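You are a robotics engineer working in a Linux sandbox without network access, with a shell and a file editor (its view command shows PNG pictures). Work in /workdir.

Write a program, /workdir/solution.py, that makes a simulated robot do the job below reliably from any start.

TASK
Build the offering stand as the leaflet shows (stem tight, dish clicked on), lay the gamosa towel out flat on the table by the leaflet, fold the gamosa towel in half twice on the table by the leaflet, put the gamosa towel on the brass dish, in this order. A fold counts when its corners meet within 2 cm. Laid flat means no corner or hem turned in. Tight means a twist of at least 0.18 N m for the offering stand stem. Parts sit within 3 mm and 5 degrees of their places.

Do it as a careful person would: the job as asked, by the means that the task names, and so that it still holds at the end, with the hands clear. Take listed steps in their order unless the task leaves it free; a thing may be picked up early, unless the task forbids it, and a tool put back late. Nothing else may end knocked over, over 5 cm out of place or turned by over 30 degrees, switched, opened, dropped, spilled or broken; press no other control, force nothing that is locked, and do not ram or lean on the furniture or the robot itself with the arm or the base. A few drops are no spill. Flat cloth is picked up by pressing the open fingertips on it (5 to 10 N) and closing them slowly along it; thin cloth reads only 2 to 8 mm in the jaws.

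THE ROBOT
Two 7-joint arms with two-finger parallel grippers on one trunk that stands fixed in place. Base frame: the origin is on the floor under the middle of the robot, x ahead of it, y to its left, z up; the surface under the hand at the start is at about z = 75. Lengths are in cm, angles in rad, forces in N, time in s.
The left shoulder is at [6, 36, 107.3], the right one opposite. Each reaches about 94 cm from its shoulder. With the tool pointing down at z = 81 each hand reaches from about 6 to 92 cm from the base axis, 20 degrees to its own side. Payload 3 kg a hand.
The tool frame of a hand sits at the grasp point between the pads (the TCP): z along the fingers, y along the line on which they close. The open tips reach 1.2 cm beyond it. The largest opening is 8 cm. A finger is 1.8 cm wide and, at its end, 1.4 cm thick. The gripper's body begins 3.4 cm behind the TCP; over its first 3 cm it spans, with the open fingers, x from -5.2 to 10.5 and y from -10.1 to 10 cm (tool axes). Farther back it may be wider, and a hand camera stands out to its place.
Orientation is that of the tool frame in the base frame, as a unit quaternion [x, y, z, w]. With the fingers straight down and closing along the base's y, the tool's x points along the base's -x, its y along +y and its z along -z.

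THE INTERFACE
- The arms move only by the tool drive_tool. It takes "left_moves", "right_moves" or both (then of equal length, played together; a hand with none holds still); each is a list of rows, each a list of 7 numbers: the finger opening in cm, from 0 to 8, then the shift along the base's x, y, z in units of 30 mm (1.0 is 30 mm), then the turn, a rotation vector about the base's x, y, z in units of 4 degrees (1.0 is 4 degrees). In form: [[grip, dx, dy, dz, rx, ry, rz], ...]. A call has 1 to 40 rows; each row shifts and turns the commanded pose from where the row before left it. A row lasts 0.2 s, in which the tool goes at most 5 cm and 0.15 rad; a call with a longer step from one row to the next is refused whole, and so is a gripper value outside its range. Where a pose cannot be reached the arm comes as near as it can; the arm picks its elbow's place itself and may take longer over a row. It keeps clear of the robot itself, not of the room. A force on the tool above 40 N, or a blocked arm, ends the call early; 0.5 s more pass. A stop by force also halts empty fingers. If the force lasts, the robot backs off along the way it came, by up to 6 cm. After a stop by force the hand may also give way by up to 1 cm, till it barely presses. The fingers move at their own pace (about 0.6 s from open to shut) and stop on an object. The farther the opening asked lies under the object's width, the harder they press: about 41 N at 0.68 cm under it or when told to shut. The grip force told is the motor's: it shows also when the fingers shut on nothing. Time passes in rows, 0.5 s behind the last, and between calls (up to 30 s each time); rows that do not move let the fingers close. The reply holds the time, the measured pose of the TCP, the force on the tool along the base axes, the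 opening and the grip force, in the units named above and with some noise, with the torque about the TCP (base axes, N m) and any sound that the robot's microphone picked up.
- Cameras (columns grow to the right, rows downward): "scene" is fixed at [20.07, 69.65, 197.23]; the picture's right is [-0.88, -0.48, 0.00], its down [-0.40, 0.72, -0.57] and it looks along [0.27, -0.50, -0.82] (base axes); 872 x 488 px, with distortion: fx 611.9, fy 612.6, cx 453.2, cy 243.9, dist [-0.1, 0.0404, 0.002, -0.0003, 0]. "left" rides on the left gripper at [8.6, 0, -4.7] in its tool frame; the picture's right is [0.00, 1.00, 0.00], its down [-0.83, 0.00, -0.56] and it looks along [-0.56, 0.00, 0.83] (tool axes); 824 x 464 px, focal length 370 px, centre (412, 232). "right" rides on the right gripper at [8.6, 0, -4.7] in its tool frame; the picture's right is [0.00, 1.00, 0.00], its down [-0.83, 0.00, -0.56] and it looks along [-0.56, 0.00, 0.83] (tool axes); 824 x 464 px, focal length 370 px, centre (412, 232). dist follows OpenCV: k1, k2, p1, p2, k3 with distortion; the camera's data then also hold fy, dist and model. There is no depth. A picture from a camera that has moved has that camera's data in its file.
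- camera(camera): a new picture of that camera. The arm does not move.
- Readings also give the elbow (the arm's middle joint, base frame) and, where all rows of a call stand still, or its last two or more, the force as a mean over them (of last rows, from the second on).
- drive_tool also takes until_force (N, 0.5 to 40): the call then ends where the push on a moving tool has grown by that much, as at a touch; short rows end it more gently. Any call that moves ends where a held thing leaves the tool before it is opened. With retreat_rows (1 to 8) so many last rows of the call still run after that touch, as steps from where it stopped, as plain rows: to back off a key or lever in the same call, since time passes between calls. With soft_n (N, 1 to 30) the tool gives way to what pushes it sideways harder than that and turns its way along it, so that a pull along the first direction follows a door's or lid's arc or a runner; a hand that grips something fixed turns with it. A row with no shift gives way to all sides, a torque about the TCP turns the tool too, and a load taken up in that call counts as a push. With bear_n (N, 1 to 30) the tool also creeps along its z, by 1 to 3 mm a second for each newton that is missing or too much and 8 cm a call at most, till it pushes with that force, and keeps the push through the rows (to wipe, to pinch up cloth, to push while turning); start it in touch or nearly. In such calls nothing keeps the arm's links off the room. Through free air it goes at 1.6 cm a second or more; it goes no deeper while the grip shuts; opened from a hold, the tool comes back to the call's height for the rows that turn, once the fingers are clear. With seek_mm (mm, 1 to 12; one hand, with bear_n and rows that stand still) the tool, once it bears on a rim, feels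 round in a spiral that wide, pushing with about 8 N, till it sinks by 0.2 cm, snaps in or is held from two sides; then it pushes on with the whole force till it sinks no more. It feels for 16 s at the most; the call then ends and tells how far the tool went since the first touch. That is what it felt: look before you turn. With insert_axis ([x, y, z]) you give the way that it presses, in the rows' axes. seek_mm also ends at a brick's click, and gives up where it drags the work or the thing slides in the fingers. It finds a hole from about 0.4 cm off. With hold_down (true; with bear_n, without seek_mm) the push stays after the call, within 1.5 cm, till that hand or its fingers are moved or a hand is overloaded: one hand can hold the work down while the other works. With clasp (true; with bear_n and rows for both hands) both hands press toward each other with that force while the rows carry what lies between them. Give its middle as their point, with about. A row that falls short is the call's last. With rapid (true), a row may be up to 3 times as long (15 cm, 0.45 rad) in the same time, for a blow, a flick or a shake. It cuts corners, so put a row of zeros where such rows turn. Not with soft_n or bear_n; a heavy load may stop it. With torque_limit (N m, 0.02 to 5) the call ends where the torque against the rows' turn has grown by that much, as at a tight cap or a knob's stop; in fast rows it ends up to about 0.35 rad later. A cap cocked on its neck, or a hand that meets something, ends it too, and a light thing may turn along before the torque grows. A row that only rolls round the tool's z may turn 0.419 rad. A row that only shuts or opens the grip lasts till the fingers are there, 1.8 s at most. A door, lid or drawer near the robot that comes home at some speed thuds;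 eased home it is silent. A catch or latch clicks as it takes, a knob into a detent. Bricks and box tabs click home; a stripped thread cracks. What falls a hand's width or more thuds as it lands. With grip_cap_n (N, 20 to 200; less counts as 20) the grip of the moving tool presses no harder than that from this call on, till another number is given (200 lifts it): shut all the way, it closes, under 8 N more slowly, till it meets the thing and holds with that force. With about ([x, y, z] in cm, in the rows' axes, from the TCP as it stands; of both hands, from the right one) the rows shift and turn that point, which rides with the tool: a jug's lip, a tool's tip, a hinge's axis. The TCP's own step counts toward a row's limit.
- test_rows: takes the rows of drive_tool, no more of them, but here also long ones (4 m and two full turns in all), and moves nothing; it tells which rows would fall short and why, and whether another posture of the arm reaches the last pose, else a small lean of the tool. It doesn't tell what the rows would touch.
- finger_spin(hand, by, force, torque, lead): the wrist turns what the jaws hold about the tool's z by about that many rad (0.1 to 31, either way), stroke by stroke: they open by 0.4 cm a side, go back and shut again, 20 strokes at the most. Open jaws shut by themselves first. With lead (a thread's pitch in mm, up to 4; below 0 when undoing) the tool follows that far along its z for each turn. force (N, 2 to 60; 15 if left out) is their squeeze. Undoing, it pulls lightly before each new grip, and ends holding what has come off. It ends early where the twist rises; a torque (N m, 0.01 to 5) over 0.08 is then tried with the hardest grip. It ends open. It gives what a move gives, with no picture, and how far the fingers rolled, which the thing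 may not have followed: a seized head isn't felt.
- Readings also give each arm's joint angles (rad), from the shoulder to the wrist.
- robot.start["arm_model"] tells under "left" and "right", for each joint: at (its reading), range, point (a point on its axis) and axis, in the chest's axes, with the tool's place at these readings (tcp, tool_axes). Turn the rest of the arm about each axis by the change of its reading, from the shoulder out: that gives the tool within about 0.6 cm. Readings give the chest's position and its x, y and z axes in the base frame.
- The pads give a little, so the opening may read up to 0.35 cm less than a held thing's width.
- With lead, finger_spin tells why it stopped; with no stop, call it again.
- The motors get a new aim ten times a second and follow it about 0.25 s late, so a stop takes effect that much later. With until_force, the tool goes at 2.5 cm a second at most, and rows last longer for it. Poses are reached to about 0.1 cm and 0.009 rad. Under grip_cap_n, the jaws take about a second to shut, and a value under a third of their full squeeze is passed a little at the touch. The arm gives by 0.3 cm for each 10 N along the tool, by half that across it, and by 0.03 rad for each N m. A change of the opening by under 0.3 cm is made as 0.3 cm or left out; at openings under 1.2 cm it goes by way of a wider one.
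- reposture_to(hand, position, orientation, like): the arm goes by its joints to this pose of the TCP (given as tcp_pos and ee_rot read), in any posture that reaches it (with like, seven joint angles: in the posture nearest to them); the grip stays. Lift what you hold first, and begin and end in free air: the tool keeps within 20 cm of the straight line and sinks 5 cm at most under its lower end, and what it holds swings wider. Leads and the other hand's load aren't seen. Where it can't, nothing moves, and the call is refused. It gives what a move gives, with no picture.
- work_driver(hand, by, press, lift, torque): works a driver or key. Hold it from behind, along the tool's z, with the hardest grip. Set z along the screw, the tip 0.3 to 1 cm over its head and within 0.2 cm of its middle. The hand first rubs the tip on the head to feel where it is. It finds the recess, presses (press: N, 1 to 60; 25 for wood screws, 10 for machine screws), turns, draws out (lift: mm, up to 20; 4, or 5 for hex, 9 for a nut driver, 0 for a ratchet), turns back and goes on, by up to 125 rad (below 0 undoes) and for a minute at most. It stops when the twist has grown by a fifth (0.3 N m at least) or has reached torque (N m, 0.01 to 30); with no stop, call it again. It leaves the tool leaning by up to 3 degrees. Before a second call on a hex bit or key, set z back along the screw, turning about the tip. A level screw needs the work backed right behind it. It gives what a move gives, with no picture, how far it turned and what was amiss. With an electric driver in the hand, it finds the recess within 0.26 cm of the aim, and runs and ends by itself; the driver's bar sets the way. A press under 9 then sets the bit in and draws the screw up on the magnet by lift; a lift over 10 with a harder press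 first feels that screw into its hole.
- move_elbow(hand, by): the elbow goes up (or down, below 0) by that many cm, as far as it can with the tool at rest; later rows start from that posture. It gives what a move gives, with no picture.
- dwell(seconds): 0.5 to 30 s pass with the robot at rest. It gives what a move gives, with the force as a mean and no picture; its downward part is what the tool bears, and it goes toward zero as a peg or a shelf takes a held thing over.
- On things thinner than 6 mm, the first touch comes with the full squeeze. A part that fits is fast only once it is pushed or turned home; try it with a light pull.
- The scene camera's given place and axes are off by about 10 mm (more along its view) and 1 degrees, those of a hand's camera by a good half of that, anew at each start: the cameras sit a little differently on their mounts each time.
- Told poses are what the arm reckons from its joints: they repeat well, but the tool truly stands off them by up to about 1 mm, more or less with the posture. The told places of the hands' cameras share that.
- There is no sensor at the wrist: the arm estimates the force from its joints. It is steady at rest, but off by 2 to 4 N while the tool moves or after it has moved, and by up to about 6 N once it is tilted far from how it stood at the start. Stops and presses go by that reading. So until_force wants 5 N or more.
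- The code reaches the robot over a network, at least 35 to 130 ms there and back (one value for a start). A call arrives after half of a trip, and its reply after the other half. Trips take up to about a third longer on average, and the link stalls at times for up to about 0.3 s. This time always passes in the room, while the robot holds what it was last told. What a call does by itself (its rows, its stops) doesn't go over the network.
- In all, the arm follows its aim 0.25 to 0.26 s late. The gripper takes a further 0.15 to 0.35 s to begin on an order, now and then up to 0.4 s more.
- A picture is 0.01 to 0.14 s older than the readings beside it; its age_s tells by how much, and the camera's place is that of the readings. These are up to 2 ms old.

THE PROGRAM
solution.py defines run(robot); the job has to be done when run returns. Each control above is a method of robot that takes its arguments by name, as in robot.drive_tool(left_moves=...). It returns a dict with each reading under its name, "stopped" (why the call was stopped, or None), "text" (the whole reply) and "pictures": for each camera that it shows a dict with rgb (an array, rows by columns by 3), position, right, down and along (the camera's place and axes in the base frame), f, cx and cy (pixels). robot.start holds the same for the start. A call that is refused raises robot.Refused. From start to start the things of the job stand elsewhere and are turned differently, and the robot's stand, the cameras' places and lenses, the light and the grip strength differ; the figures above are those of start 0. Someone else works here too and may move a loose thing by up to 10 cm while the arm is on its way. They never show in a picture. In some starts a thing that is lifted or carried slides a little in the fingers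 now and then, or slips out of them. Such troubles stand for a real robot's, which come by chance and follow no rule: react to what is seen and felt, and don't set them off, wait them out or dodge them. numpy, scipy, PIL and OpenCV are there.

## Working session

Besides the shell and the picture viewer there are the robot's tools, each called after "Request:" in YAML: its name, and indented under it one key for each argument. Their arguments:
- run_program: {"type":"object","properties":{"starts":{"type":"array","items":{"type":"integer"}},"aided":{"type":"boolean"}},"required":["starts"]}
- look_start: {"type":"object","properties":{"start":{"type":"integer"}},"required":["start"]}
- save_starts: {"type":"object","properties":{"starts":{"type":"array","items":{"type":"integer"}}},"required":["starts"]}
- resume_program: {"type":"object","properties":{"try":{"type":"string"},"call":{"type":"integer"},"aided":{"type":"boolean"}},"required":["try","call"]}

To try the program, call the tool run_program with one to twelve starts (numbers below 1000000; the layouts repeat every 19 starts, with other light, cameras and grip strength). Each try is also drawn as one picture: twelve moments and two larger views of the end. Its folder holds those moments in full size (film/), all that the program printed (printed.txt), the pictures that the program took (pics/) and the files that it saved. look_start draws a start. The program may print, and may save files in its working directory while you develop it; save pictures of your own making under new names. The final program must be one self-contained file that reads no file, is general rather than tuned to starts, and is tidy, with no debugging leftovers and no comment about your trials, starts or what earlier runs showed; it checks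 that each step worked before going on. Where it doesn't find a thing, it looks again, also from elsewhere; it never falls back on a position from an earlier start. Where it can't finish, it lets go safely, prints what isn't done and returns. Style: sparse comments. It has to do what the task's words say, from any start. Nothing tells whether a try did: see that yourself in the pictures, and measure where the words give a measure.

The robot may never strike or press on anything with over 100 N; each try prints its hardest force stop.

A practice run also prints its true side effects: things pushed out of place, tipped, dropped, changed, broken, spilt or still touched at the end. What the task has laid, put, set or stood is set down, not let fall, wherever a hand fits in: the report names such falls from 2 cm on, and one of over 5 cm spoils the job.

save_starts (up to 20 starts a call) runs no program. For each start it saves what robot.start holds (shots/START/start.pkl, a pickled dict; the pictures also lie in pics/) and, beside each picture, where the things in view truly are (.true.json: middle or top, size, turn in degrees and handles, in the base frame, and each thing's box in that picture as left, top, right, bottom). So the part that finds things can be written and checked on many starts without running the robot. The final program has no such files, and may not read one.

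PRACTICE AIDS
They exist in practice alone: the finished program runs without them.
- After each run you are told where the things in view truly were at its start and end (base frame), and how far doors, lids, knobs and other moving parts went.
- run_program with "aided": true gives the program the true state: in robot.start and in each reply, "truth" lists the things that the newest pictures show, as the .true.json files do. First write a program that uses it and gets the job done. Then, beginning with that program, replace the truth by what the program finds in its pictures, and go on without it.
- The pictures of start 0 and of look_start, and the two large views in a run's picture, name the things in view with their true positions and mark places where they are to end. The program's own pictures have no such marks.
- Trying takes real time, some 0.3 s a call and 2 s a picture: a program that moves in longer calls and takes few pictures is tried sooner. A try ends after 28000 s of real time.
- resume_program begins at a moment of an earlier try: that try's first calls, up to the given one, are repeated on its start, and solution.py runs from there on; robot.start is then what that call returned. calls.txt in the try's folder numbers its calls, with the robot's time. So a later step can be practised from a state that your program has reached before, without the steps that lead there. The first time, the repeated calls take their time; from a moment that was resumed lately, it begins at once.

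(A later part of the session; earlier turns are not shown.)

```bash
cd /workdir/dev; ls; wc -l src/*; cat build.sh; cat src/a_motion.py
```

```text
base0.py
build.sh
crop.py
e1.py
e10.py
e11.py
e12.py
e13.py
e14.py
e15.py
e16.py
e17.py
e18.py
e19.py
e2.py
e20.py
e21.py
e22.py
e23.py
e24.py
e25.py
e26.py
e27.py
e28.py
e29.py
e3.py
e30.py
e31.py
e32.py
e33.py
e34.py
e35.py
e36.py
e4.py
e5.py
e6.py
e7.py
e8.py
e9.py
last.sh
mkres.py
mont.py
offl.py
src
sub.py
t_ba.py
t_cal.py
t_cl2.py
t_cls.py
t_col.py
t_cu.py
t_d157.py
t_d3.py
t_d4.py
t_d5.py
t_dia.py
t_dish.py
t_dish2.py
t_fing.py
t_h.py
t_j.py
t_l.py
t_m.py
t_parts.py
t_pat.py
t_pat2.py
t_rz.py
t_s.py
t_sh.py
t_st.py
t_tab.py
t_v.py
t_w.py
t_x.py
t_z.py
x_collect.py
x_dry.py
x_dry1.py
x_e1.py
x_e2.py
x_e3.py
x_e4.py
x_full.py
x_hook.py
x_lay.py
x_once.py
x_res.py
x_res_old.py
x_s.py
x_s1.py
x_scan.py
x_scan2.py
x_snap.py
x_stand.py
x_survey_old.py
x_tow.py
x_v.py
  301 src/a_motion.py
  160 src/b_view.py
   34 src/c_survey.py
  115 src/d_parts.py
  394 src/e_stand.py
  169 src/f_cloth.py
  508 src/g_towel.py
   16 src/h_run.py
 1697 total
#!/bin/bash
# build.sh [dev files...] : solution.py = src/[a-p]_*.py + dev files
cd /workdir/dev; cat src/[a-p]_*.py > ../solution.py; for f in "$@"; do echo >> ../solution.py; cat $f >> ../solution.py; done; python3 -m py_compile ../solution.py && wc -l ../solution.py
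"""Builds the offering stand, lays the gamosa flat, folds it twice and puts it on the dish.

After a first survey everything is reckoned in the table's frame: the origin lies under the middle
of its near edge, x points to the leaflet, y to the left. Lengths are in cm.
"""
import itertools
import math
from contextlib import suppress
from math import radians as rad

import cv2
import numpy as np
from scipy.ndimage import binary_fill_holes
from scipy.optimize import least_squares, minimize
from scipy.spatial.transform import Rotation

TABLE = 75.0
HALF_WIDTH = 42.0
LEAFLET = 37.8
TIP = 1.23
CAMERA_AT = np.array([8.6, 0.0, -4.7])
CAMERA_LEAN = rad(34.2)
PAD_CORNER = np.array([0.9, 4.92, 0.92])
FINGER_ROW = 320
UP = np.array([0.0, 0.0, 1.0])
DOWN = np.diag([-1.0, 1.0, -1.0])


class Trouble(Exception):
    """A step did not work out and may be tried again."""


class Bump(Trouble):
    """The arm met more force than it allows."""


class Stuck(Exception):
    """The job cannot go on."""


def norm(v):
    return float(np.linalg.norm(v))


def unit(v):
    return np.asarray(v, float) / max(norm(v), 1e-9)


def at(xy, z):
    xy = np.asarray(xy, float)[..., :2]
    return np.concatenate([xy, np.full_like(xy[..., :1], z)], -1)


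def heading(angle):
    return np.stack([np.cos(angle), np.sin(angle)], -1)


def around(count):
    return heading(np.arange(count) * math.tau / count)


def angle_of(v):
    return math.atan2(v[1], v[0])


def left_of(v):
    return np.array([-v[1], v[0]])


def wrap(angle, near=0.0):
    return near + (angle - near + math.pi) % math.tau - math.pi


def turned(vector):
    return Rotation.from_rotvec(vector).as_matrix()


def grid(low, high, step):
    return np.stack(np.meshgrid(*(np.arange(a, b + step / 2, step) for a, b in zip(low, high)), indexing='ij'), -1)


def ramp(value, low, high):
    return np.clip((value - low) / (high - low), 0, 1)


class Pose:
    """A TCP place, a yaw (from the camera toward the fingers) and a lean (the level vector, in rad, that the fingers point to)."""

    def __init__(self, pos, yaw, lean=(0.0, 0.0)):
        self.pos, self.yaw, self.lean = np.array(pos, float), float(yaw), np.array(lean, float)

    @classmethod
    def of(cls, pos, rot, near):
        lean = unit(rot[:2, 2]) * math.acos(np.clip(-rot[2, 2], -1, 1))
        rest = cls(pos, 0, lean).rot.T @ rot
        return cls(pos, wrap(-math.atan2(rest[1, 0], rest[0, 0]), near), lean)

    @property
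    def rot(self):
        return turned([self.lean[1], -self.lean[0], 0]) @ turned(UP * self.yaw) @ DOWN

    def to(self, pos):
        return Pose(pos, self.yaw, self.lean)

    def moved(self, shift):
        return self.to(self.pos + shift)

    def level(self, z):
        return self.to(at(self.pos, z))

    def toward(self, other, part):
        return Pose(*(a + (b - a) * part for a, b in
                      ((self.pos, other.pos), (self.yaw, other.yaw), (self.lean, other.lean))))


def viewpoint(eye, yaw, tilt):
    """The pose that puts the hand camera at eye, looking tilt away from straight down toward yaw."""
    pose = Pose(eye, yaw, heading(yaw) * (tilt - CAMERA_LEAN))
    return pose.moved(-pose.rot @ CAMERA_AT)


class Hand:
    def __init__(self, rig, name):
        self.rig, self.name = rig, name
        self.side = 1 if name == 'left' else -1
        self.grip, self.yaw = 8.0, 0.0
        self.mount, self.balance, self.bias = np.zeros(6), np.ones(3), np.zeros(3)

    def reading(self, key):
        return self.rig.state[f'{self.name}_{key}']

    @property
    def pos(self):
        return self.rig.local(self.reading('tcp_pos')) + self.bias

    @property
    def rot(self):
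        return self.rig.axes.T @ Rotation.from_quat(self.reading('ee_rot')).as_matrix()

    @property
    def pose(self):
        return Pose.of(self.pos, self.rot, self.yaw)

    @property
    def gap(self):
        return self.reading('finger_gap')

    @property
    def force(self):
        return self.rig.axes.T @ self.rig.state.get(f'{self.name}_mean force', self.reading('force'))

    @property
    def shoulder(self):
        return self.rig.local([6.0, 36.0 * self.side, 107.3])

    def bearing(self, pos):
        return angle_of(pos[:2] - self.shoulder[:2])

    def easy_yaw(self, pos):
        """The yaw at which the wrist is in the middle of its range."""
        return self.bearing(pos) - self.side * rad(45)

    def stretch(self, pose):
        """How far the wrist is from the shoulder; the arm spans about 72."""
        axis = pose.rot[:, 2]
        offset = pose.pos - 20.7 * axis - self.shoulder
        return math.hypot(offset @ axis, norm(np.cross(offset, axis)) - 8.8)

    def reaching(self, pose, limit=68.0, out=None, least=0.0):
        """The pose, leant along the line from the shoulder or in a given direction as far as the reach needs."""
        out = (heading(self.bearing(pose.pos)) if out is None else out) * (1 if self.stretch(pose) > least else -1)
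        for extra in np.radians(np.arange(0, 70, 2)):
            leant = Pose(pose.pos, pose.yaw, pose.lean + out * extra)
            if least < self.stretch(leant) < limit:
                break
        return leant

    def move(self, *way, **options):
        return self.rig.move({self: way}, **options)

    def can(self, *way):
        return self.rig.can({self: way})

    def way_to(self, pose, height):
        now = self.pose
        return now.level(max(now.pos[2], height)), pose.level(max(pose.pos[2], height)), pose

    def rise(self, z):
        """Goes up to z, giving up some of its lean and yaw where the arm needs that."""
        now = self.pose
        if now.pos[2] > z - 0.5:
            return
        for ease, shift in itertools.product((0, 0.25, 0.6, 1), (0, 6, -6)):
            goal = now.toward(Pose(now.pos, self.easy_yaw(now.pos)), ease).to(at(now.pos[:2] + shift * heading(self.bearing(now.pos)), z))
            if self.can(goal):
                return self.move(goal, step=3)
        self.rig.call('move_elbow', hand=self.name, by=10)
        self.move(now.level(z))

    def straighten(self, place, z=104):
        """Lifts the hand and brings the arm to its usual posture over a place."""
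        self.rise(z - 2)
        pose = Pose(at(place, z), self.easy_yaw(place))
        pose = self.reaching(pose.moved(at(heading(self.bearing(place)), 0) * max(40 - self.stretch(pose), 0)))
        self.rig.call('reposture_to', hand=self.name, position=(self.rig.origin + self.rig.axes @ pose.pos).tolist(),
                      orientation=Rotation.from_matrix(self.rig.axes @ pose.rot).as_quat().tolist(),
                      like=[0.1, 0.0, 0.1, 2.0, 0.0, 1.1, -0.8])
        self.yaw = pose.yaw

    def park(self):
        self.straighten(self.rig.local([42, 42 * self.side, 0]), 114)

    def settle(self, pose):
        for _ in range(3):
            self.move(pose, step=2)
            if norm(self.pos - pose.pos) < 0.06:
                break

    def touch(self, shift, force=5, step=0.3):
        """Moves until something is felt; tells whether it was."""
        with suppress(Bump):
            return bool(self.move(self.pose.moved(shift), step=step, until_force=force)['stopped'])
        return True

    def stay(self, rows=1, **options):
        return self.rig.drive({self: [[self.grip] + [0.0] * 6] * rows}, **options)

    def open(self, grip):
        self.grip = grip
        return self.stay()

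    def look(self):
        picture = self.rig.call('camera', camera=self.name)['pictures'][self.name]
        return View(picture, self)


class Rig:
    def __init__(self, robot):
        self.robot, self.state = robot, robot.start
        self.origin, self.axes = np.zeros(3), np.eye(3)
        self.left, self.right = self.hands = Hand(self, 'left'), Hand(self, 'right')

    def local(self, point):
        return (np.asarray(point, float) - self.origin) @ self.axes

    def adopt_frame(self, origin, yaw):
        self.origin, self.axes = at(origin, 0), turned(UP * yaw)
        for hand in self.hands:
            hand.yaw -= yaw

    def call(self, control, **arguments):
        try:
            reply = getattr(self.robot, control)(**arguments)
        except self.robot.Refused as refusal:
            raise Trouble(f'{control} was refused: {refusal}')
        if 'left_tcp_pos' in reply:
            self.state = reply
        return reply

    def row(self, grip, a, b):
        spin = Rotation.from_matrix(b.rot @ a.rot.T).as_rotvec(degrees=True)
        return [float(v) for v in (grip, *self.axes @ (b.pos - a.pos) / 3, *self.axes @ spin / 4)]

    def paths(self, ways, step, turn):
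        paths = {hand: [hand.pose] for hand in ways}
        for goals in zip(*ways.values()):
            legs = [(path, path[-1], goal) for path, goal in zip(paths.values(), goals)]
            count = max(math.ceil(max(norm(b.pos - a.pos) / step, (abs(b.yaw - a.yaw) + norm(b.lean - a.lean)) / turn) - 0.01)
                        for _, a, b in legs)
            for path, a, b in legs:
                path += [a.toward(b, (i + 1) / count) for i in range(count)]
        return {hand: path if len(path) > 1 else path * 2 for hand, path in paths.items()}

    def rows(self, paths):
        return {hand: [self.row(hand.grip, a, b) for a, b in zip(path, path[1:])] for hand, path in paths.items()}

    def can(self, ways):
        rows = self.rows(self.paths(ways, 25, 0.7))
        return 'fall short' not in self.call('test_rows', **{f'{hand.name}_moves': rows[hand] for hand in rows})['text']

    def drive(self, rows, **options):
        reply = self.call('drive_tool', **{f'{hand.name}_moves': rows[hand] for hand in rows}, **options)
        stop = reply['stopped'] or ''
        if 'left the tool' in stop:
            raise Trouble('it slipped out of the fingers')
        if 'passed its limit' in stop or 'blocked' in stop:
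            raise Bump('the arm met something')
        if 'out of reach' in reply['text']:
            raise Trouble('a pose was out of reach')
        return reply

    def move(self, ways, step=4.0, turn=0.14, **options):
        paths = self.paths(ways, step, turn)
        for first in range(0, len(next(iter(paths.values()))) - 1, 40):
            part = {hand: path[first:first + 41] for hand, path in paths.items()}
            for hand, path in part.items():
                hand.yaw = (min(pose.yaw for pose in path) + max(pose.yaw for pose in path)) / 2
            reply = self.drive(self.rows(part), **options)
            if reply['stopped']:
                break
        return reply
```

```bash
cd /workdir/dev; cat src/g_towel.py
```

```text
def gaze(hand, place, height, yaw=0.0):
    """A picture of a place on the table from above, or from as far out as the arm reaches."""
    for back in range(0, 40, 3):
        pose = viewpoint(at(place - back * heading(yaw), TABLE + height), yaw, rad(10) + math.atan2(back, height))
        if hand.stretch(pose) < 68:
            break
    hand.grip = 8
    hand.move(*hand.way_to(pose, 0))
    return hand.look()


class Towel:
    """Lays the towel flat with a long hem toward the robot, folds it twice and puts it on the dish."""
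    LENGTH, WIDTH = 41.2, 26.3
    DISH_FLOOR = 91.55
    DOUBLED, PACKET = np.array([20.6, 26.3]), np.array([20.6, 13.2])
    FLAP, SLANT = 4.1, rad(44)

    def __init__(self, rig, dish):
        self.rig, self.dish = rig, dish
        self.left, self.right = rig.hands
        self.middle = np.array([max(16.5, self.left.shoulder[0] + 42), min(17, self.right.shoulder[1] + 74)])
        self.tolerance = 1.8

    def go(self, hand, *way, **options):
        return hand.move(*(hand.reaching(pose) for pose in way), **options)

    def together(self, pairs, **options):
        """Moves both hands through pairs of poses, raised where a leaning gripper would graze the table."""
        ways = {hand: [] for hand in self.rig.hands}
        for pair in pairs:
            points = np.vstack([hand_points(pose, 0) for pose in pair.values()])
            lowest = points[points[:, 0] > -1, 2].min()
            for hand, pose in pair.items():
                ways[hand].append(pose.moved(UP * max(TABLE + 0.4 - lowest, 0)))
        self.rig.move(ways, **options)
        self.holding(*ways)

    def carry(self, middles, span, **options):
        """Moves the hands side by side along a way of their middle, their cameras turned outward."""
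        self.together([{hand: hand.reaching(Pose(middle + [0, hand.side * span / 2, 0], -hand.side * rad(45)), 70, least=23)
                        for hand in self.rig.hands} for middle in np.array(middles)], **options)

    def in_line(self, middle, apart):
        """Poses for the left hand beyond the right one, which leans back to keep the wrists apart."""
        out = unit(apart)
        far = self.left.reaching(Pose(middle + at(apart, 0) / 2, angle_of(out)), 70, out)
        near = self.right.reaching(Pose(middle - at(apart, 0) / 2, far.yaw, far.lean + rad(18) * out), 70.5)
        return {self.left: far, self.right: near}

    def holding(self, *hands):
        if min(hand.gap for hand in hands) < 0.08:
            raise Trouble('the cloth is not in the fingers')

    def pinch(self, poses):
        """Presses open fingertips on the cloth under their poses and closes them along it; tells whether that held."""
        for hand, pose in poses.items():
            hand.grip = 4.4
            hand.move(pose, step=2.5)
            hand.settle(pose)
            hand.touch(-6 * UP, force=6, step=0.4)
            hand.grip = 0
        with suppress(Bump):
            self.rig.drive({hand: [[grip] + [0.0] * 6 for grip in (4.4, 4.4, 4.4, 4.4, 3.3, 2.3, 1.3, 0.0, 0.0)] for hand in poses}, bear_n=7)
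        with suppress(Trouble):
            self.rig.move({hand: [hand.pose.moved(2.5 * UP)] for hand in poses}, step=1)
        return all(hand.gap > 0.08 for hand in poses)

    def fits(self, hand, pose):
        """Whether a hand can work under a pose: within reach, on the table and clear of the leaflet and the dish."""
        pose = pose.level(TABLE + TIP)
        points = hand_points(pose, 5)
        return (pose.pos[0] > 2.5 and abs(pose.pos[1]) < HALF_WIDTH - 2.5 and 20 < hand.stretch(pose) < 71 and norm(pose.lean) < rad(32)
                and (points[:, 0] < LEAFLET - 1 + 0.3 * (points[:, 2] - TABLE)).all()
                and np.linalg.norm(points[:, :2] - self.dish, axis=1).min() > 17.5)

    def square_on(self, hand, spot, yaw):
        """A pose with both fingertips on the table at a spot; any lean for the reach is across their line."""
        return hand.reaching(Pose(at(spot, TABLE + TIP), yaw), 70.5, heading(yaw) * np.sign(math.cos(yaw - hand.bearing(spot))))

    def over(self, hand, corner, inset=3.5, height=6):
        spot = corner.tip + inset * corner.inward
        easy = hand.easy_yaw(spot)
        return self.square_on(hand, spot, easy + np.clip(wrap(angle_of(corner.inward) - easy), -rad(158), rad(158))).level(TABLE + height)

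    def pinch_corner(self, hand, corner):
        for inset in (3.5, 3.7, 4.0, 4.4):
            hand.grip, above = 8, self.over(hand, corner, inset, 16)
            self.go(hand, *([above.moved([0, 5 * hand.side, 8])] if hand.pos[2] > 97 else [hand.pose.level(max(hand.pos[2], 84))]), above)
            corner = Sheet(hand.look(), corner.tip - 12, corner.tip + 12).again(corner)
            if corner.curled:
                hand.grip = 3
                hand.move(self.over(hand, corner, 5.6), self.over(hand, corner, 5.6, 2.1), self.over(hand, corner, inset - 0.5, 2.1), step=1)
            if self.pinch({hand: self.over(hand, corner, inset, 2.1 if corner.curled else 5)}):
                return
        raise Trouble('the corner was not caught')

    def trail(self, yaw):
        """Lets the towel hang from the left hand and draws it out along the table."""
        left, x = self.left, 15
        self.go(left, left.pose.level(max(left.pos[2], 104)), Pose((x, 6, 124), yaw), Pose((x, -3, 124), yaw), step=3)
        self.rig.call('dwell', seconds=1)
        self.go(left, *(Pose((x, y, z), yaw) for y, z in ((2, 117), (21, 103), (39, 95))), step=2)
        self.holding(left)

    def turn_out(self, sheet):
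        """Lifts the trailing end and lays it away from the robot, which brings the side of the long hem on top."""
        left, right = self.left.pos, self.right
        away = np.linalg.norm(sheet.cloth - left[:2], axis=1)
        end = sheet.cloth[abs(away - away.max() + 4) < 0.5].mean(0)
        poses = [self.square_on(right, end, yaw) for yaw in np.linspace(angle_of(left[:2] - end), right.bearing(end), 5)]
        if not self.pinch({right: min(poses, key=lambda pose: max(norm(pose.lean), rad(15))).level(TABLE + 6)}):
            return
        start = Pose(left + unit(np.array([9, end[1], 101]) - left) * (norm(right.pos - left) - 2), rad(90))
        self.go(right, start, step=2.5)
        if right.touch(unit(start.pos - left) * (42.5 - norm(start.pos - left)), force=6, step=0.4):
            right.move(right.pose.moved(unit(left - right.pos)))
        span = norm(right.pos - left)
        self.holding(*self.rig.hands)
        self.go(right, *(Pose((x, left[1] - math.sqrt(span ** 2 - (x - left[0]) ** 2 - (z - left[2]) ** 2), z), rad(90))
                         for x, z in ((7, 98), (14, 91), (21, 84), (26, 79.5))), step=1.5)
        right.open(7)
        right.move(right.pose.level(96))

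    def second_corner(self):
        """Takes the corner at the other end of the long hem that the left hand holds."""
        for yaw in (0, 30, -30):
            self.trail(rad(yaw))
            for turns_left in (2, 1, 0):
                sheet = Sheet(gaze(self.right, np.array([16, 13]), 34, rad(70)))
                for corner in sheet.corners() + sheet.curled_corners(self.left.pos[:2], -1):
                    toward = self.left.pos - at(corner.tip, TABLE)
                    if corner.side < 0 and 26 < norm(toward) < 37 and corner.hem @ unit(toward[:2]) > 0.7:
                        with suppress(Trouble):
                            return self.pinch_corner(self.right, corner)
                        break
                else:
                    if turns_left:
                        self.turn_out(sheet)
                        continue
                break
            self.retire(self.right)
        raise Trouble('no second corner showed')

    def tauten(self, most):
        """Draws the hands apart in small steps till the cloth between them is just taut."""
        left, right = self.left, self.right
        apart, pulls = unit(left.pos - right.pos), []
        while norm(left.pos - right.pos) < most and not (pulls and pulls[-1] > pulls[0] + 4.5):
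            step = {hand: self.rig.row(0, hand.pose, hand.pose.moved(hand.side * 0.25 * apart)) for hand in self.rig.hands}
            self.rig.drive({hand: [row] for hand, row in step.items()})
            pulls.append((right.force - left.force) @ apart / 2)
            self.holding(left, right)
        return norm(left.pos - right.pos)

    def let_go(self, grip=7.0):
        """Opens both hands at once, in the air, so that the pleats spring flat."""
        for hand in self.rig.hands:
            hand.grip = grip
        self.rig.drive({hand: [[grip] + [0.0] * 6] * 2 for hand in self.rig.hands})

    def withdraw(self):
        self.rig.move({hand: [hand.pose.level(86), hand.reaching(hand.pose.moved([0, 3 if hand.side > 0 else -12, 0]).level(104), 70)]
                       for hand in self.rig.hands})
        self.right.park()

    def drag(self, strokes, grip, turn=0.0):
        """Presses fingertips on the cloth and draws it along; each hand has a start and an end on the table."""
        ways = {}
        for hand, (start, end) in strokes.items():
            poses = [self.square_on(hand, spot, hand.bearing(end) + part * turn) for spot, part in ((start, -0.5), (end, 0.5))]
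            lean = max(norm(pose.lean) for pose in poses)
            ways[hand] = [Pose(pose.pos, pose.yaw, lean * heading(pose.yaw)) for pose in poses]
            hand.grip = grip
        self.rig.move({hand: [hand.reaching(pose, 70.5) for pose in hand.way_to(first.level(TABLE + 3.5), 83)] for hand, (first, _) in ways.items()})
        for hand in ways:
            hand.touch(-4 * UP, force=6, step=0.4)
        self.rig.move({hand: [last.level(hand.pos[2])] for hand, (_, last) in ways.items()}, step=0.6, turn=0.04, bear_n=7)

    def lay(self):
        """Lays the towel down till the held hem is past the table's edge, where its pleats fall open, and slides it back."""
        hands, y = self.rig.hands, self.middle[1] + 1
        far = next((x for x in np.arange(34.5, 24, -1.5)
                    if all(norm(hand.reaching(Pose((x, y + 19 * hand.side, 101), 0), 70).lean) < rad(44) for hand in hands)), 24)
        self.carry([(self.middle[0], y + 2, 106)], min(norm(self.left.pos - self.right.pos) - 2, 33), step=2.5)
        span = self.tauten(39) - 0.6
        self.carry([(far - 1.5, y, 104), (far, y, 101.3)], span, step=2)
        self.rig.call('dwell', seconds=1)
        self.carry([(far - part * (far + 4), y, z) for part, z in ((0.2, 99.3), (0.84, 80.5), (1, 78.5))], span, step=1.5)
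        self.let_go()
        self.drag({hand: (np.array([12.5, y + 14 * hand.side]), self.middle + [8, 1 + 14.3 * hand.side]) for hand in hands}, 4.4)
        self.withdraw()

    def smooth(self, tips):
        """Presses the two near corners flat and draws the hem between them straight."""
        along = unit(tips[0] - tips[1])
        pull = (self.LENGTH - norm(tips[0] - tips[1])) / 2 + 0.5
        spots = {hand: tip - 2.3 * (left_of(along) + hand.side * along) for hand, tip in zip(self.rig.hands, tips)}
        self.drag({hand: (spot, spot + hand.side * pull * along) for hand, spot in spots.items()}, 0)
        self.withdraw()

    def drop_off(self, *hands):
        """Sets down what the hands hold, away from the table's edges."""
        middle = np.mean([hand.pos for hand in hands], 0)
        shift = at(np.clip(middle[:2], (12, 4), (22, 32)), 80) - middle
        self.rig.move({hand: [hand.reaching(Pose(hand.pos + shift * [1, 1, down], hand.pose.yaw)) for down in (0.5, 1)] for hand in hands}, step=2)
        self.let_go()

    def take_anywhere(self, hand, sheet, level, usable):
        """Pinches the towel as far out as is usable."""
        spots = sheet.points[cv2.erode(sheet.mask.astype(np.uint8), disc(5)) > 0][::30]
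        poses = [Pose(at(spot, level + 8), hand.easy_yaw(spot) + rad(45) * hand.side) for spot in spots]
        poses = sorted(filter(usable, poses), key=lambda pose: -norm(pose.pos[:2] - sheet.cloth.mean(0)))
        for pose in poses[:40:10]:
            self.go(hand, *hand.way_to(pose, level + 14))
            if self.pinch({hand: pose}):
                return True
        return False

    def fetch(self):
        """Brings the towel back from the dish or from the right side of the table."""
        hand = self.right
        self.left.park()
        view = gaze(hand, self.dish + [-6, 8], 50)
        if not (self.take_anywhere(hand, Sheet(view, self.dish - 17, self.dish + 17, self.DISH_FLOOR + 0.4), self.DISH_FLOOR,
                                   lambda pose: norm(pose.pos[:2] - self.dish) < 9.5)
                or self.take_anywhere(hand, Sheet(view, (-2, -HALF_WIDTH), (LEAFLET, 20)), TABLE, lambda pose: self.fits(hand, pose))):
            raise Trouble('the towel was not found within reach')
        self.go(hand, hand.pose.level(hand.pos[2] + 22), Pose((15, 8, 112), 0), step=2)
        self.drop_off(hand)
        hand.park()

    def shuffle(self, sheet, corners):
        """Draws the towel out anew, so that other corners may show."""
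        if corners:
            self.pinch_corner(self.left, corners[0])
        elif not self.take_anywhere(self.left, sheet, TABLE, lambda pose: self.fits(self.left, pose)):
            return self.fetch()
        self.trail(rad(70))
        self.drop_off(self.left)

    def unfurl(self, sheet, corners, afresh):
        """Takes the two corners of a long hem and lays the towel out by them, if a corner offers itself."""
        lefts, rights = ([corner for corner in corners + sheet.hem_corners((1, 0)) if corner.side == hand.side and self.fits(hand, self.over(hand, corner))]
                         for hand in self.rig.hands)
        pairs = [(a, b) for a in lefts for b in rights if 28 < a.tip[1] - b.tip[1] < 44
                 and min(a.hem @ unit(b.tip - a.tip), b.hem @ unit(a.tip - b.tip)) > 0.8]
        if pairs and not afresh:
            for hand, corner in zip(self.rig.hands, pairs[0]):
                self.pinch_corner(hand, corner)
        elif lefts:
            self.pinch_corner(self.left, max(lefts, key=lambda corner: corner.tip[0]) if pairs else lefts[0])
            self.second_corner()
        else:
            return self.shuffle(sheet, [corner for corner in corners if self.fits(self.left, self.over(self.left, corner))])
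        self.lay()

    def flat_tips(self, sheet, corners):
        """The four tips from near left round to far left, if the towel lies flat with a long hem toward the robot."""
        quad = [corner for direction in ((-1, 1), (-1, -1), (1, -1), (1, 1)) for corner in corners
                if norm(corner.tip - sheet.tip(direction)) < 1.5]
        if len(quad) == 4:
            tips, inner = (np.array([corner.tip + inset * corner.inward for corner in quad]) for inset in (0, 2))
            sides = np.roll(tips, -1, 0) - tips
            if ((abs(np.linalg.norm(sides, axis=1) - [self.LENGTH, self.WIDTH] * 2) < [3.5, 1.5, 1.5, 1.5]).all() and abs(sides[0, 0]) < 6
                    and sheet.amount(sheet.mask, np.linspace(inner, np.roll(inner, -1, 0), 40)).min() > 0.5):
                return list(tips)

    def spread(self):
        smoothed = False
        for attempt in range(1, 15):
            try:
                sheet = Sheet(gaze(self.left, self.middle, 46))
                corners = sheet.corners()
                tips = self.flat_tips(sheet, corners)
                miss = self.LENGTH - norm(tips[0] - tips[1]) if tips else math.inf
                if miss < (1.2 if smoothed else 0.5):
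                    return sheet, tips
                smoothed = bool(tips) and not smoothed
                if smoothed:
                    self.smooth(tips)
                else:
                    self.unfurl(sheet, corners, attempt % 4 == 0)
            except Trouble as trouble:
                print(f'Could not lay the towel flat: {trouble}.')
                self.recover()
        raise Stuck('lay the towel flat')

    def recover(self):
        holders = [hand for hand in self.rig.hands if hand.grip == 0 and hand.gap > 0.08]
        self.retire(*(hand for hand in self.rig.hands if hand not in holders))
        with suppress(Trouble):
            if self.right in holders and norm(self.right.pos[:2] - self.dish) < 14:
                self.go(self.right, Pose(at(self.dish, self.DISH_FLOOR + 4), self.right.pose.yaw), step=2)
            elif holders and max(hand.pos[2] for hand in holders) > TABLE + 6:
                self.drop_off(*holders)
        self.let_go()
        self.retire(*holders)

    def retire(self, *hands):
        """Takes empty hands up and apart, out from under the table's edge first, and parks them."""
        for hand in hands:
            hand.grip, pose = 6, hand.pose
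            if pose.pos[2] < 100:
                with suppress(Trouble):
                    back = pose.moved([-3 * (pose.pos[0] < 1), 0, 0])
                    hand.move(back, back.moved([0, 3 * hand.side, 0]).level(max(pose.pos[2] + 3, 85)), step=2)
        for hand in hands:
            with suppress(Trouble):
                hand.park()

    def check(self, tips, what):
        miss = max(norm(a - b) for a, b in itertools.combinations(tips, 2))
        if miss > self.tolerance:
            raise Trouble(f'the corners {what} are {miss:.1f} cm apart')

    def fold_across(self, sheet, tips):
        """Lifts the towel by the middles of its long hems, so that the halves hang together, and drags it down again.

        The drag ends low over the table, which draws the upper layer level with the lower one.
        """
        left, right = self.rig.hands
        across = unit(tips[2] + tips[3] - tips[0] - tips[1])
        near, far = sheet.hem_middle(tips[:2], across), sheet.hem_middle(tips[2:], -across)
        middle = (near + far) / 2
        poses = self.in_line(at(middle, TABLE + 4), far - near - 5.6 * across)
        self.go(left, poses[left].moved([0, 18, 0]).level(108))
        right.bias += at(near - Sheet(gaze(right, near - [0, 4], 34)).hem_middle(tips[:2], across), 0)
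        self.go(right, poses[right].moved([0, -15, 0]).level(105))
        self.rig.move({hand: [hand.reaching(pose.moved([0, 8 * hand.side, 3]))] for hand, pose in poses.items()})
        if not self.pinch(poses):
            raise Trouble('the middle of the towel was not caught')
        apart = (left.pos - right.pos)[:2]
        x, square = self.middle[0], np.array([norm(apart), 0])
        self.together([self.in_line(at(middle, 98), apart), self.in_line((x, -5, 98), square)], step=1.2)
        self.rig.call('dwell', seconds=1)
        self.together([self.in_line((x, y, z), square) for y, z in
                       ((-4, 95.5), (3, 92), (11, 86), (18.5, 81), (22, 77.2), (24, 76.8), (22.5, 79.5))], step=1.2)
        self.let_go(4)
        self.withdraw()
        return np.array([x, 14])

    def pair(self, sheet, hem, end):
        """Checks a corner of the first fold; a hidden layer is as much shorter as the top one is longer."""
        outer, top = sheet.stack(hem, end)
        hidden = 2 * max((sheet.edge(top + 3 * end, hem) - outer) @ hem - 20.5, 0) * ((top - outer) @ hem < 0.5)
        self.check([top, outer + hidden * hem], 'of the first fold')

    def folded(self, hand, middle, size, level=TABLE):
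        """The top corner of the folded towel about a place, and the picture's map of it."""
        sheet = Sheet(gaze(hand, middle - [2, 3], level - TABLE + 17 + 0.7 * size[1]), middle - 19, middle + 19, level + 0.3)
        return sheet.top_corner((1, 0) if level == TABLE else (1, 1)), sheet

    def draw_out(self, corner):
        """Draws the doubled towel round till its near corners stand out over the table's edge."""
        pointing = self.free_pointing(corner.tip[1], -30, -44, -58)
        for _ in range(3):
            turn = pointing - angle_of(corner.end)
            spin, arm = turned(UP * turn)[:2, :2], 8 * corner.hem + 16 * corner.end
            goal = np.array([-4, corner.tip[1]])
            self.drag({self.left: (corner.tip + arm, goal + spin @ arm)}, 8, turn)
            self.left.move(self.left.pose.moved(6 * UP))
            corner, sheet = self.folded(self.left, goal + spin @ (corner.middle(self.DOUBLED) - corner.tip), self.DOUBLED)
            if -5 < corner.tip[0] < -3.2:
                return corner, sheet
        raise Trouble('the towel did not slide to the edge')

    def push_out(self, corner, overhang):
        """Pushes the packet by its long crease, turning it, till its corners stand out over the table's edge."""
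        hand, size = self.left, self.PACKET
        for _ in range(4):
            middle, behind, turn = corner.middle(size), corner.end, rad(60) - angle_of(corner.hem)
            spin = turned(UP * turn)[:2, :2]
            way = heading(angle_of(behind) + turn / 2)
            shift = -way * max((middle + spin @ (corner.tip - middle))[0] + overhang, 0) / way[0]
            lever = (size @ size / 14 * turn - size[1] / 2 * shift @ left_of(spin @ behind + behind) / 2) / (norm(shift) + 0.1)
            finger = middle + size[1] / 2 * behind + np.clip(lever, -5.5, 5.5) * left_of(behind)
            start = Pose(at(finger + 2.5 * behind, TABLE + 3), angle_of(behind))
            hand.grip = 6
            self.go(hand, *hand.way_to(start, 83))
            hand.touch(-3 * UP)
            z = hand.pos[2] + 0.2
            self.go(hand, start.level(z), start.to(at(finger + 0.5 * behind, z)),
                    Pose(at(middle + shift + spin @ (finger - middle), z), start.yaw + turn), step=0.5, turn=0.04)
            hand.move(hand.pose.moved(at(behind, 6)))
            corner, _ = self.folded(hand, middle + shift, size)
            if corner.tip[0] < 1 - overhang:
                return corner
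        raise Trouble('the packet did not slide to the edge')

    def clamp_way(self, spot, pointing):
        under = Pose(at(spot, TABLE - 0.3), pointing + rad(90), heading(pointing) * self.SLANT)
        back = under.moved(at(-3.2 * heading(pointing), 0))
        return under.moved([5, -6, 24]), back.moved(8 * UP), back, under, under.moved(3 * UP)

    def free_pointing(self, y, *angles):
        """The first direction in which the right hand can point at the table's edge without meeting the robot's body."""
        for pointing in map(rad, angles):
            if self.right.can(*self.clamp_way(np.array([-1.2, y]), pointing)):
                break
        return pointing

    def clamp(self, corner, inset, pointing, least):
        """Takes overhanging corners by their faces: the lower finger comes under them and lifts them against the upper one."""
        hand, inward = self.right, inset @ np.array([corner.hem, corner.end])
        room = 1.87 * math.cos(pointing) - 0.9 * abs(math.sin(pointing)) - 0.8 - corner.tip[0]
        way = self.clamp_way(corner.tip + inward * min(room / inward[0], 1), pointing)
        hand.grip = 7.5
        hand.move(*way[:2])
        hand.move(*way[2:], step=0.8)
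        hand.open(0)
        hand.stay(2)
        if hand.gap < least:
            raise Trouble('not all layers are in the fingers')

    def scoop(self, edge, inward):
        """Takes a hem with the left hand: the inner finger pins it while the outer one comes in from the bare table."""
        def pose(gap):
            return Pose(at(edge + inward * (self.FLAP - gap / 2), TABLE + 3), angle_of(inward) - math.pi / 2,
                        inward * (0.01 + 0.15 / (max(gap, 1.3) + 1.4)))

        hand, gaps = self.left, (*np.linspace(self.FLAP + 0.4, 1.3, 4).tolist(), 0.0)
        hand.grip, start = gaps[0], pose(gaps[0])
        self.go(hand, start.moved([0, 6, 12]), start.moved(3 * UP))
        hand.settle(start)
        hand.touch(-3 * UP)
        for before, gap in zip(gaps, gaps[1:]):
            half = self.rig.row(gap, pose(before), pose(before).toward(pose(gap), 0.5))
            with suppress(Trouble):
                self.rig.drive({hand: [half] * 2 + [[gap] + [0.0] * 6] * (1 if gap else 3)}, bear_n=8)
        hand.grip = 0
        hand.move(hand.pose.moved(2 * UP), step=1)

    def take_hem(self, middle):
        """Takes the near hem of the doubled towel, the right hand at its corners and the left one at the crease."""
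        corner, sheet = self.folded(self.left, middle, self.DOUBLED)
        for end in (corner.end, -corner.end):
            self.pair(sheet, corner.hem, end)
        corner, sheet = self.draw_out(corner)
        edge = sheet.edge(corner.tip + 17.4 * corner.hem + 3 * corner.end, -corner.end)
        self.go(self.left, Pose(at(edge + [0, 14], 100), rad(-90)))
        self.clamp(corner, (2.4, 2.4), angle_of(corner.end), 0.17)
        self.scoop(edge, corner.end)
        return corner

    def sling(self, stations, span, **options):
        """Moves the held hem through stations: the right fingertips' place, the heading of the hem and the slope of the cloth."""
        pairs = []
        for place, angle, slope in stations:
            hem, ahead, slope = heading(rad(angle)), heading(rad(angle - 90)), rad(slope)
            near = self.right.reaching(Pose(place, rad(angle), ahead * np.clip(slope, 0, self.SLANT)), 70)
            far = place + at(span * hem, 0) + 0.4 * at(ahead * math.sin(slope), -math.cos(slope))
            far = self.left.reaching(Pose(far, rad(angle - 180)), 70)
            pairs.append({hand: pose.moved(-TIP * pose.rot[:, 2]) for hand, pose in ((self.right, near), (self.left, far))})
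        self.together(pairs, **options)

    def fold_along(self, middle):
        """Lifts the doubled towel by its near hem, drags the far half into its place and brings the hem back onto it."""
        left, right = self.rig.hands
        corner = self.take_hem(middle)
        y, span, angle = 3, (left.pos - right.pos)[:2] @ corner.hem, math.degrees(angle_of(corner.hem))
        self.sling([(at(right.pos[:2] + 3 * corner.end, 86), angle, 40), ((3, y + 1, 97), angle / 2 + 45, 15), ((1.5, y, 101.5), 90, 0)], span, step=1.5)
        self.rig.call('dwell', seconds=1)
        self.sling([((x, y, z), 90, slope) for x, z, slope in ((2.5, 98.5, 0), (9, 94, -15), (17, 87, -40), (23, 79.5, -70), (25.5, 76.4, -85),
                                                               (28, 76.2, -90), (25.5, 80, -60), (19, 84, 0))], span, step=1.2)
        lower = Sheet(right.look(), (0.5, y - 12), (16, y + 4), TABLE + 0.25).stack(np.array([0, 1]), np.array([1, 0]))
        goal = np.mean(lower, 0) + [2.8, 1.6]
        self.sling([(at(goal + [4, 0], 81.5), 90, 55), (at(goal, 78.5), 90, 80)], span, step=1)
        left.grip, right.grip = 7, 3
        self.rig.drive({hand: [[hand.grip] + [0.0] * 6] * 2 for hand in self.rig.hands})
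        right.move(right.pose.moved([-4, 0, 1.5]), step=1)
        self.withdraw()
        corner, _ = self.folded(left, lower[0] + [6.6, 10.3], self.PACKET)
        self.check([*lower, corner.tip], 'of the second fold')
        return corner

    def offer(self, corner):
        """Takes the packet by its corners and draws it over the rim onto the dish."""
        hand = self.right
        pointing = self.free_pointing(corner.tip[1] + 6, 45, 56, 68)
        corner = self.push_out(corner, 3.4 + 1.4 * pointing)
        self.left.park()
        self.clamp(corner, (3.7, 2.7), pointing, 0.36)
        start, (x, y) = hand.pose, self.dish
        self.go(hand, start.moved([2, 2, 7]), Pose((11, start.pos[1] + 4, 101), start.yaw),
                Pose((x, y + 26, 113), rad(165)), step=1.5, turn=0.1)
        self.holding(hand)
        self.go(hand, *(Pose((x, y + ahead, z), rad(165), (0, rad(lean)))
                        for ahead, z, lean in ((12, 110, 0), (2, 103, 10), (-6.7, 95.5, 20))), step=1.2)
        self.holding(hand)
        hand.open(4)
        hand.move(hand.pose.moved([0, -3, 4]), hand.pose.level(106), step=1.5)
        corner, sheet = self.folded(hand, self.dish, self.PACKET, self.DISH_FLOOR)
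        self.check(sheet.stack(corner.hem, corner.end), 'on the dish')
        if norm(corner.middle(self.PACKET) - self.dish) > 6:
            raise Trouble('the packet is not in the middle of the dish')

    def serve(self):
        """Folds are undone and made anew if their corners miss, with more patience at first than later."""
        for self.tolerance in (1.8, 1.9, 2.0, 2.5, 4.0):
            try:
                return self.offer(self.fold_along(self.fold_across(*self.spread())))
            except Trouble as trouble:
                print(f'Starting over with the towel: {trouble}.')
                self.recover()
        raise Stuck('fold the towel and put it on the dish')
```

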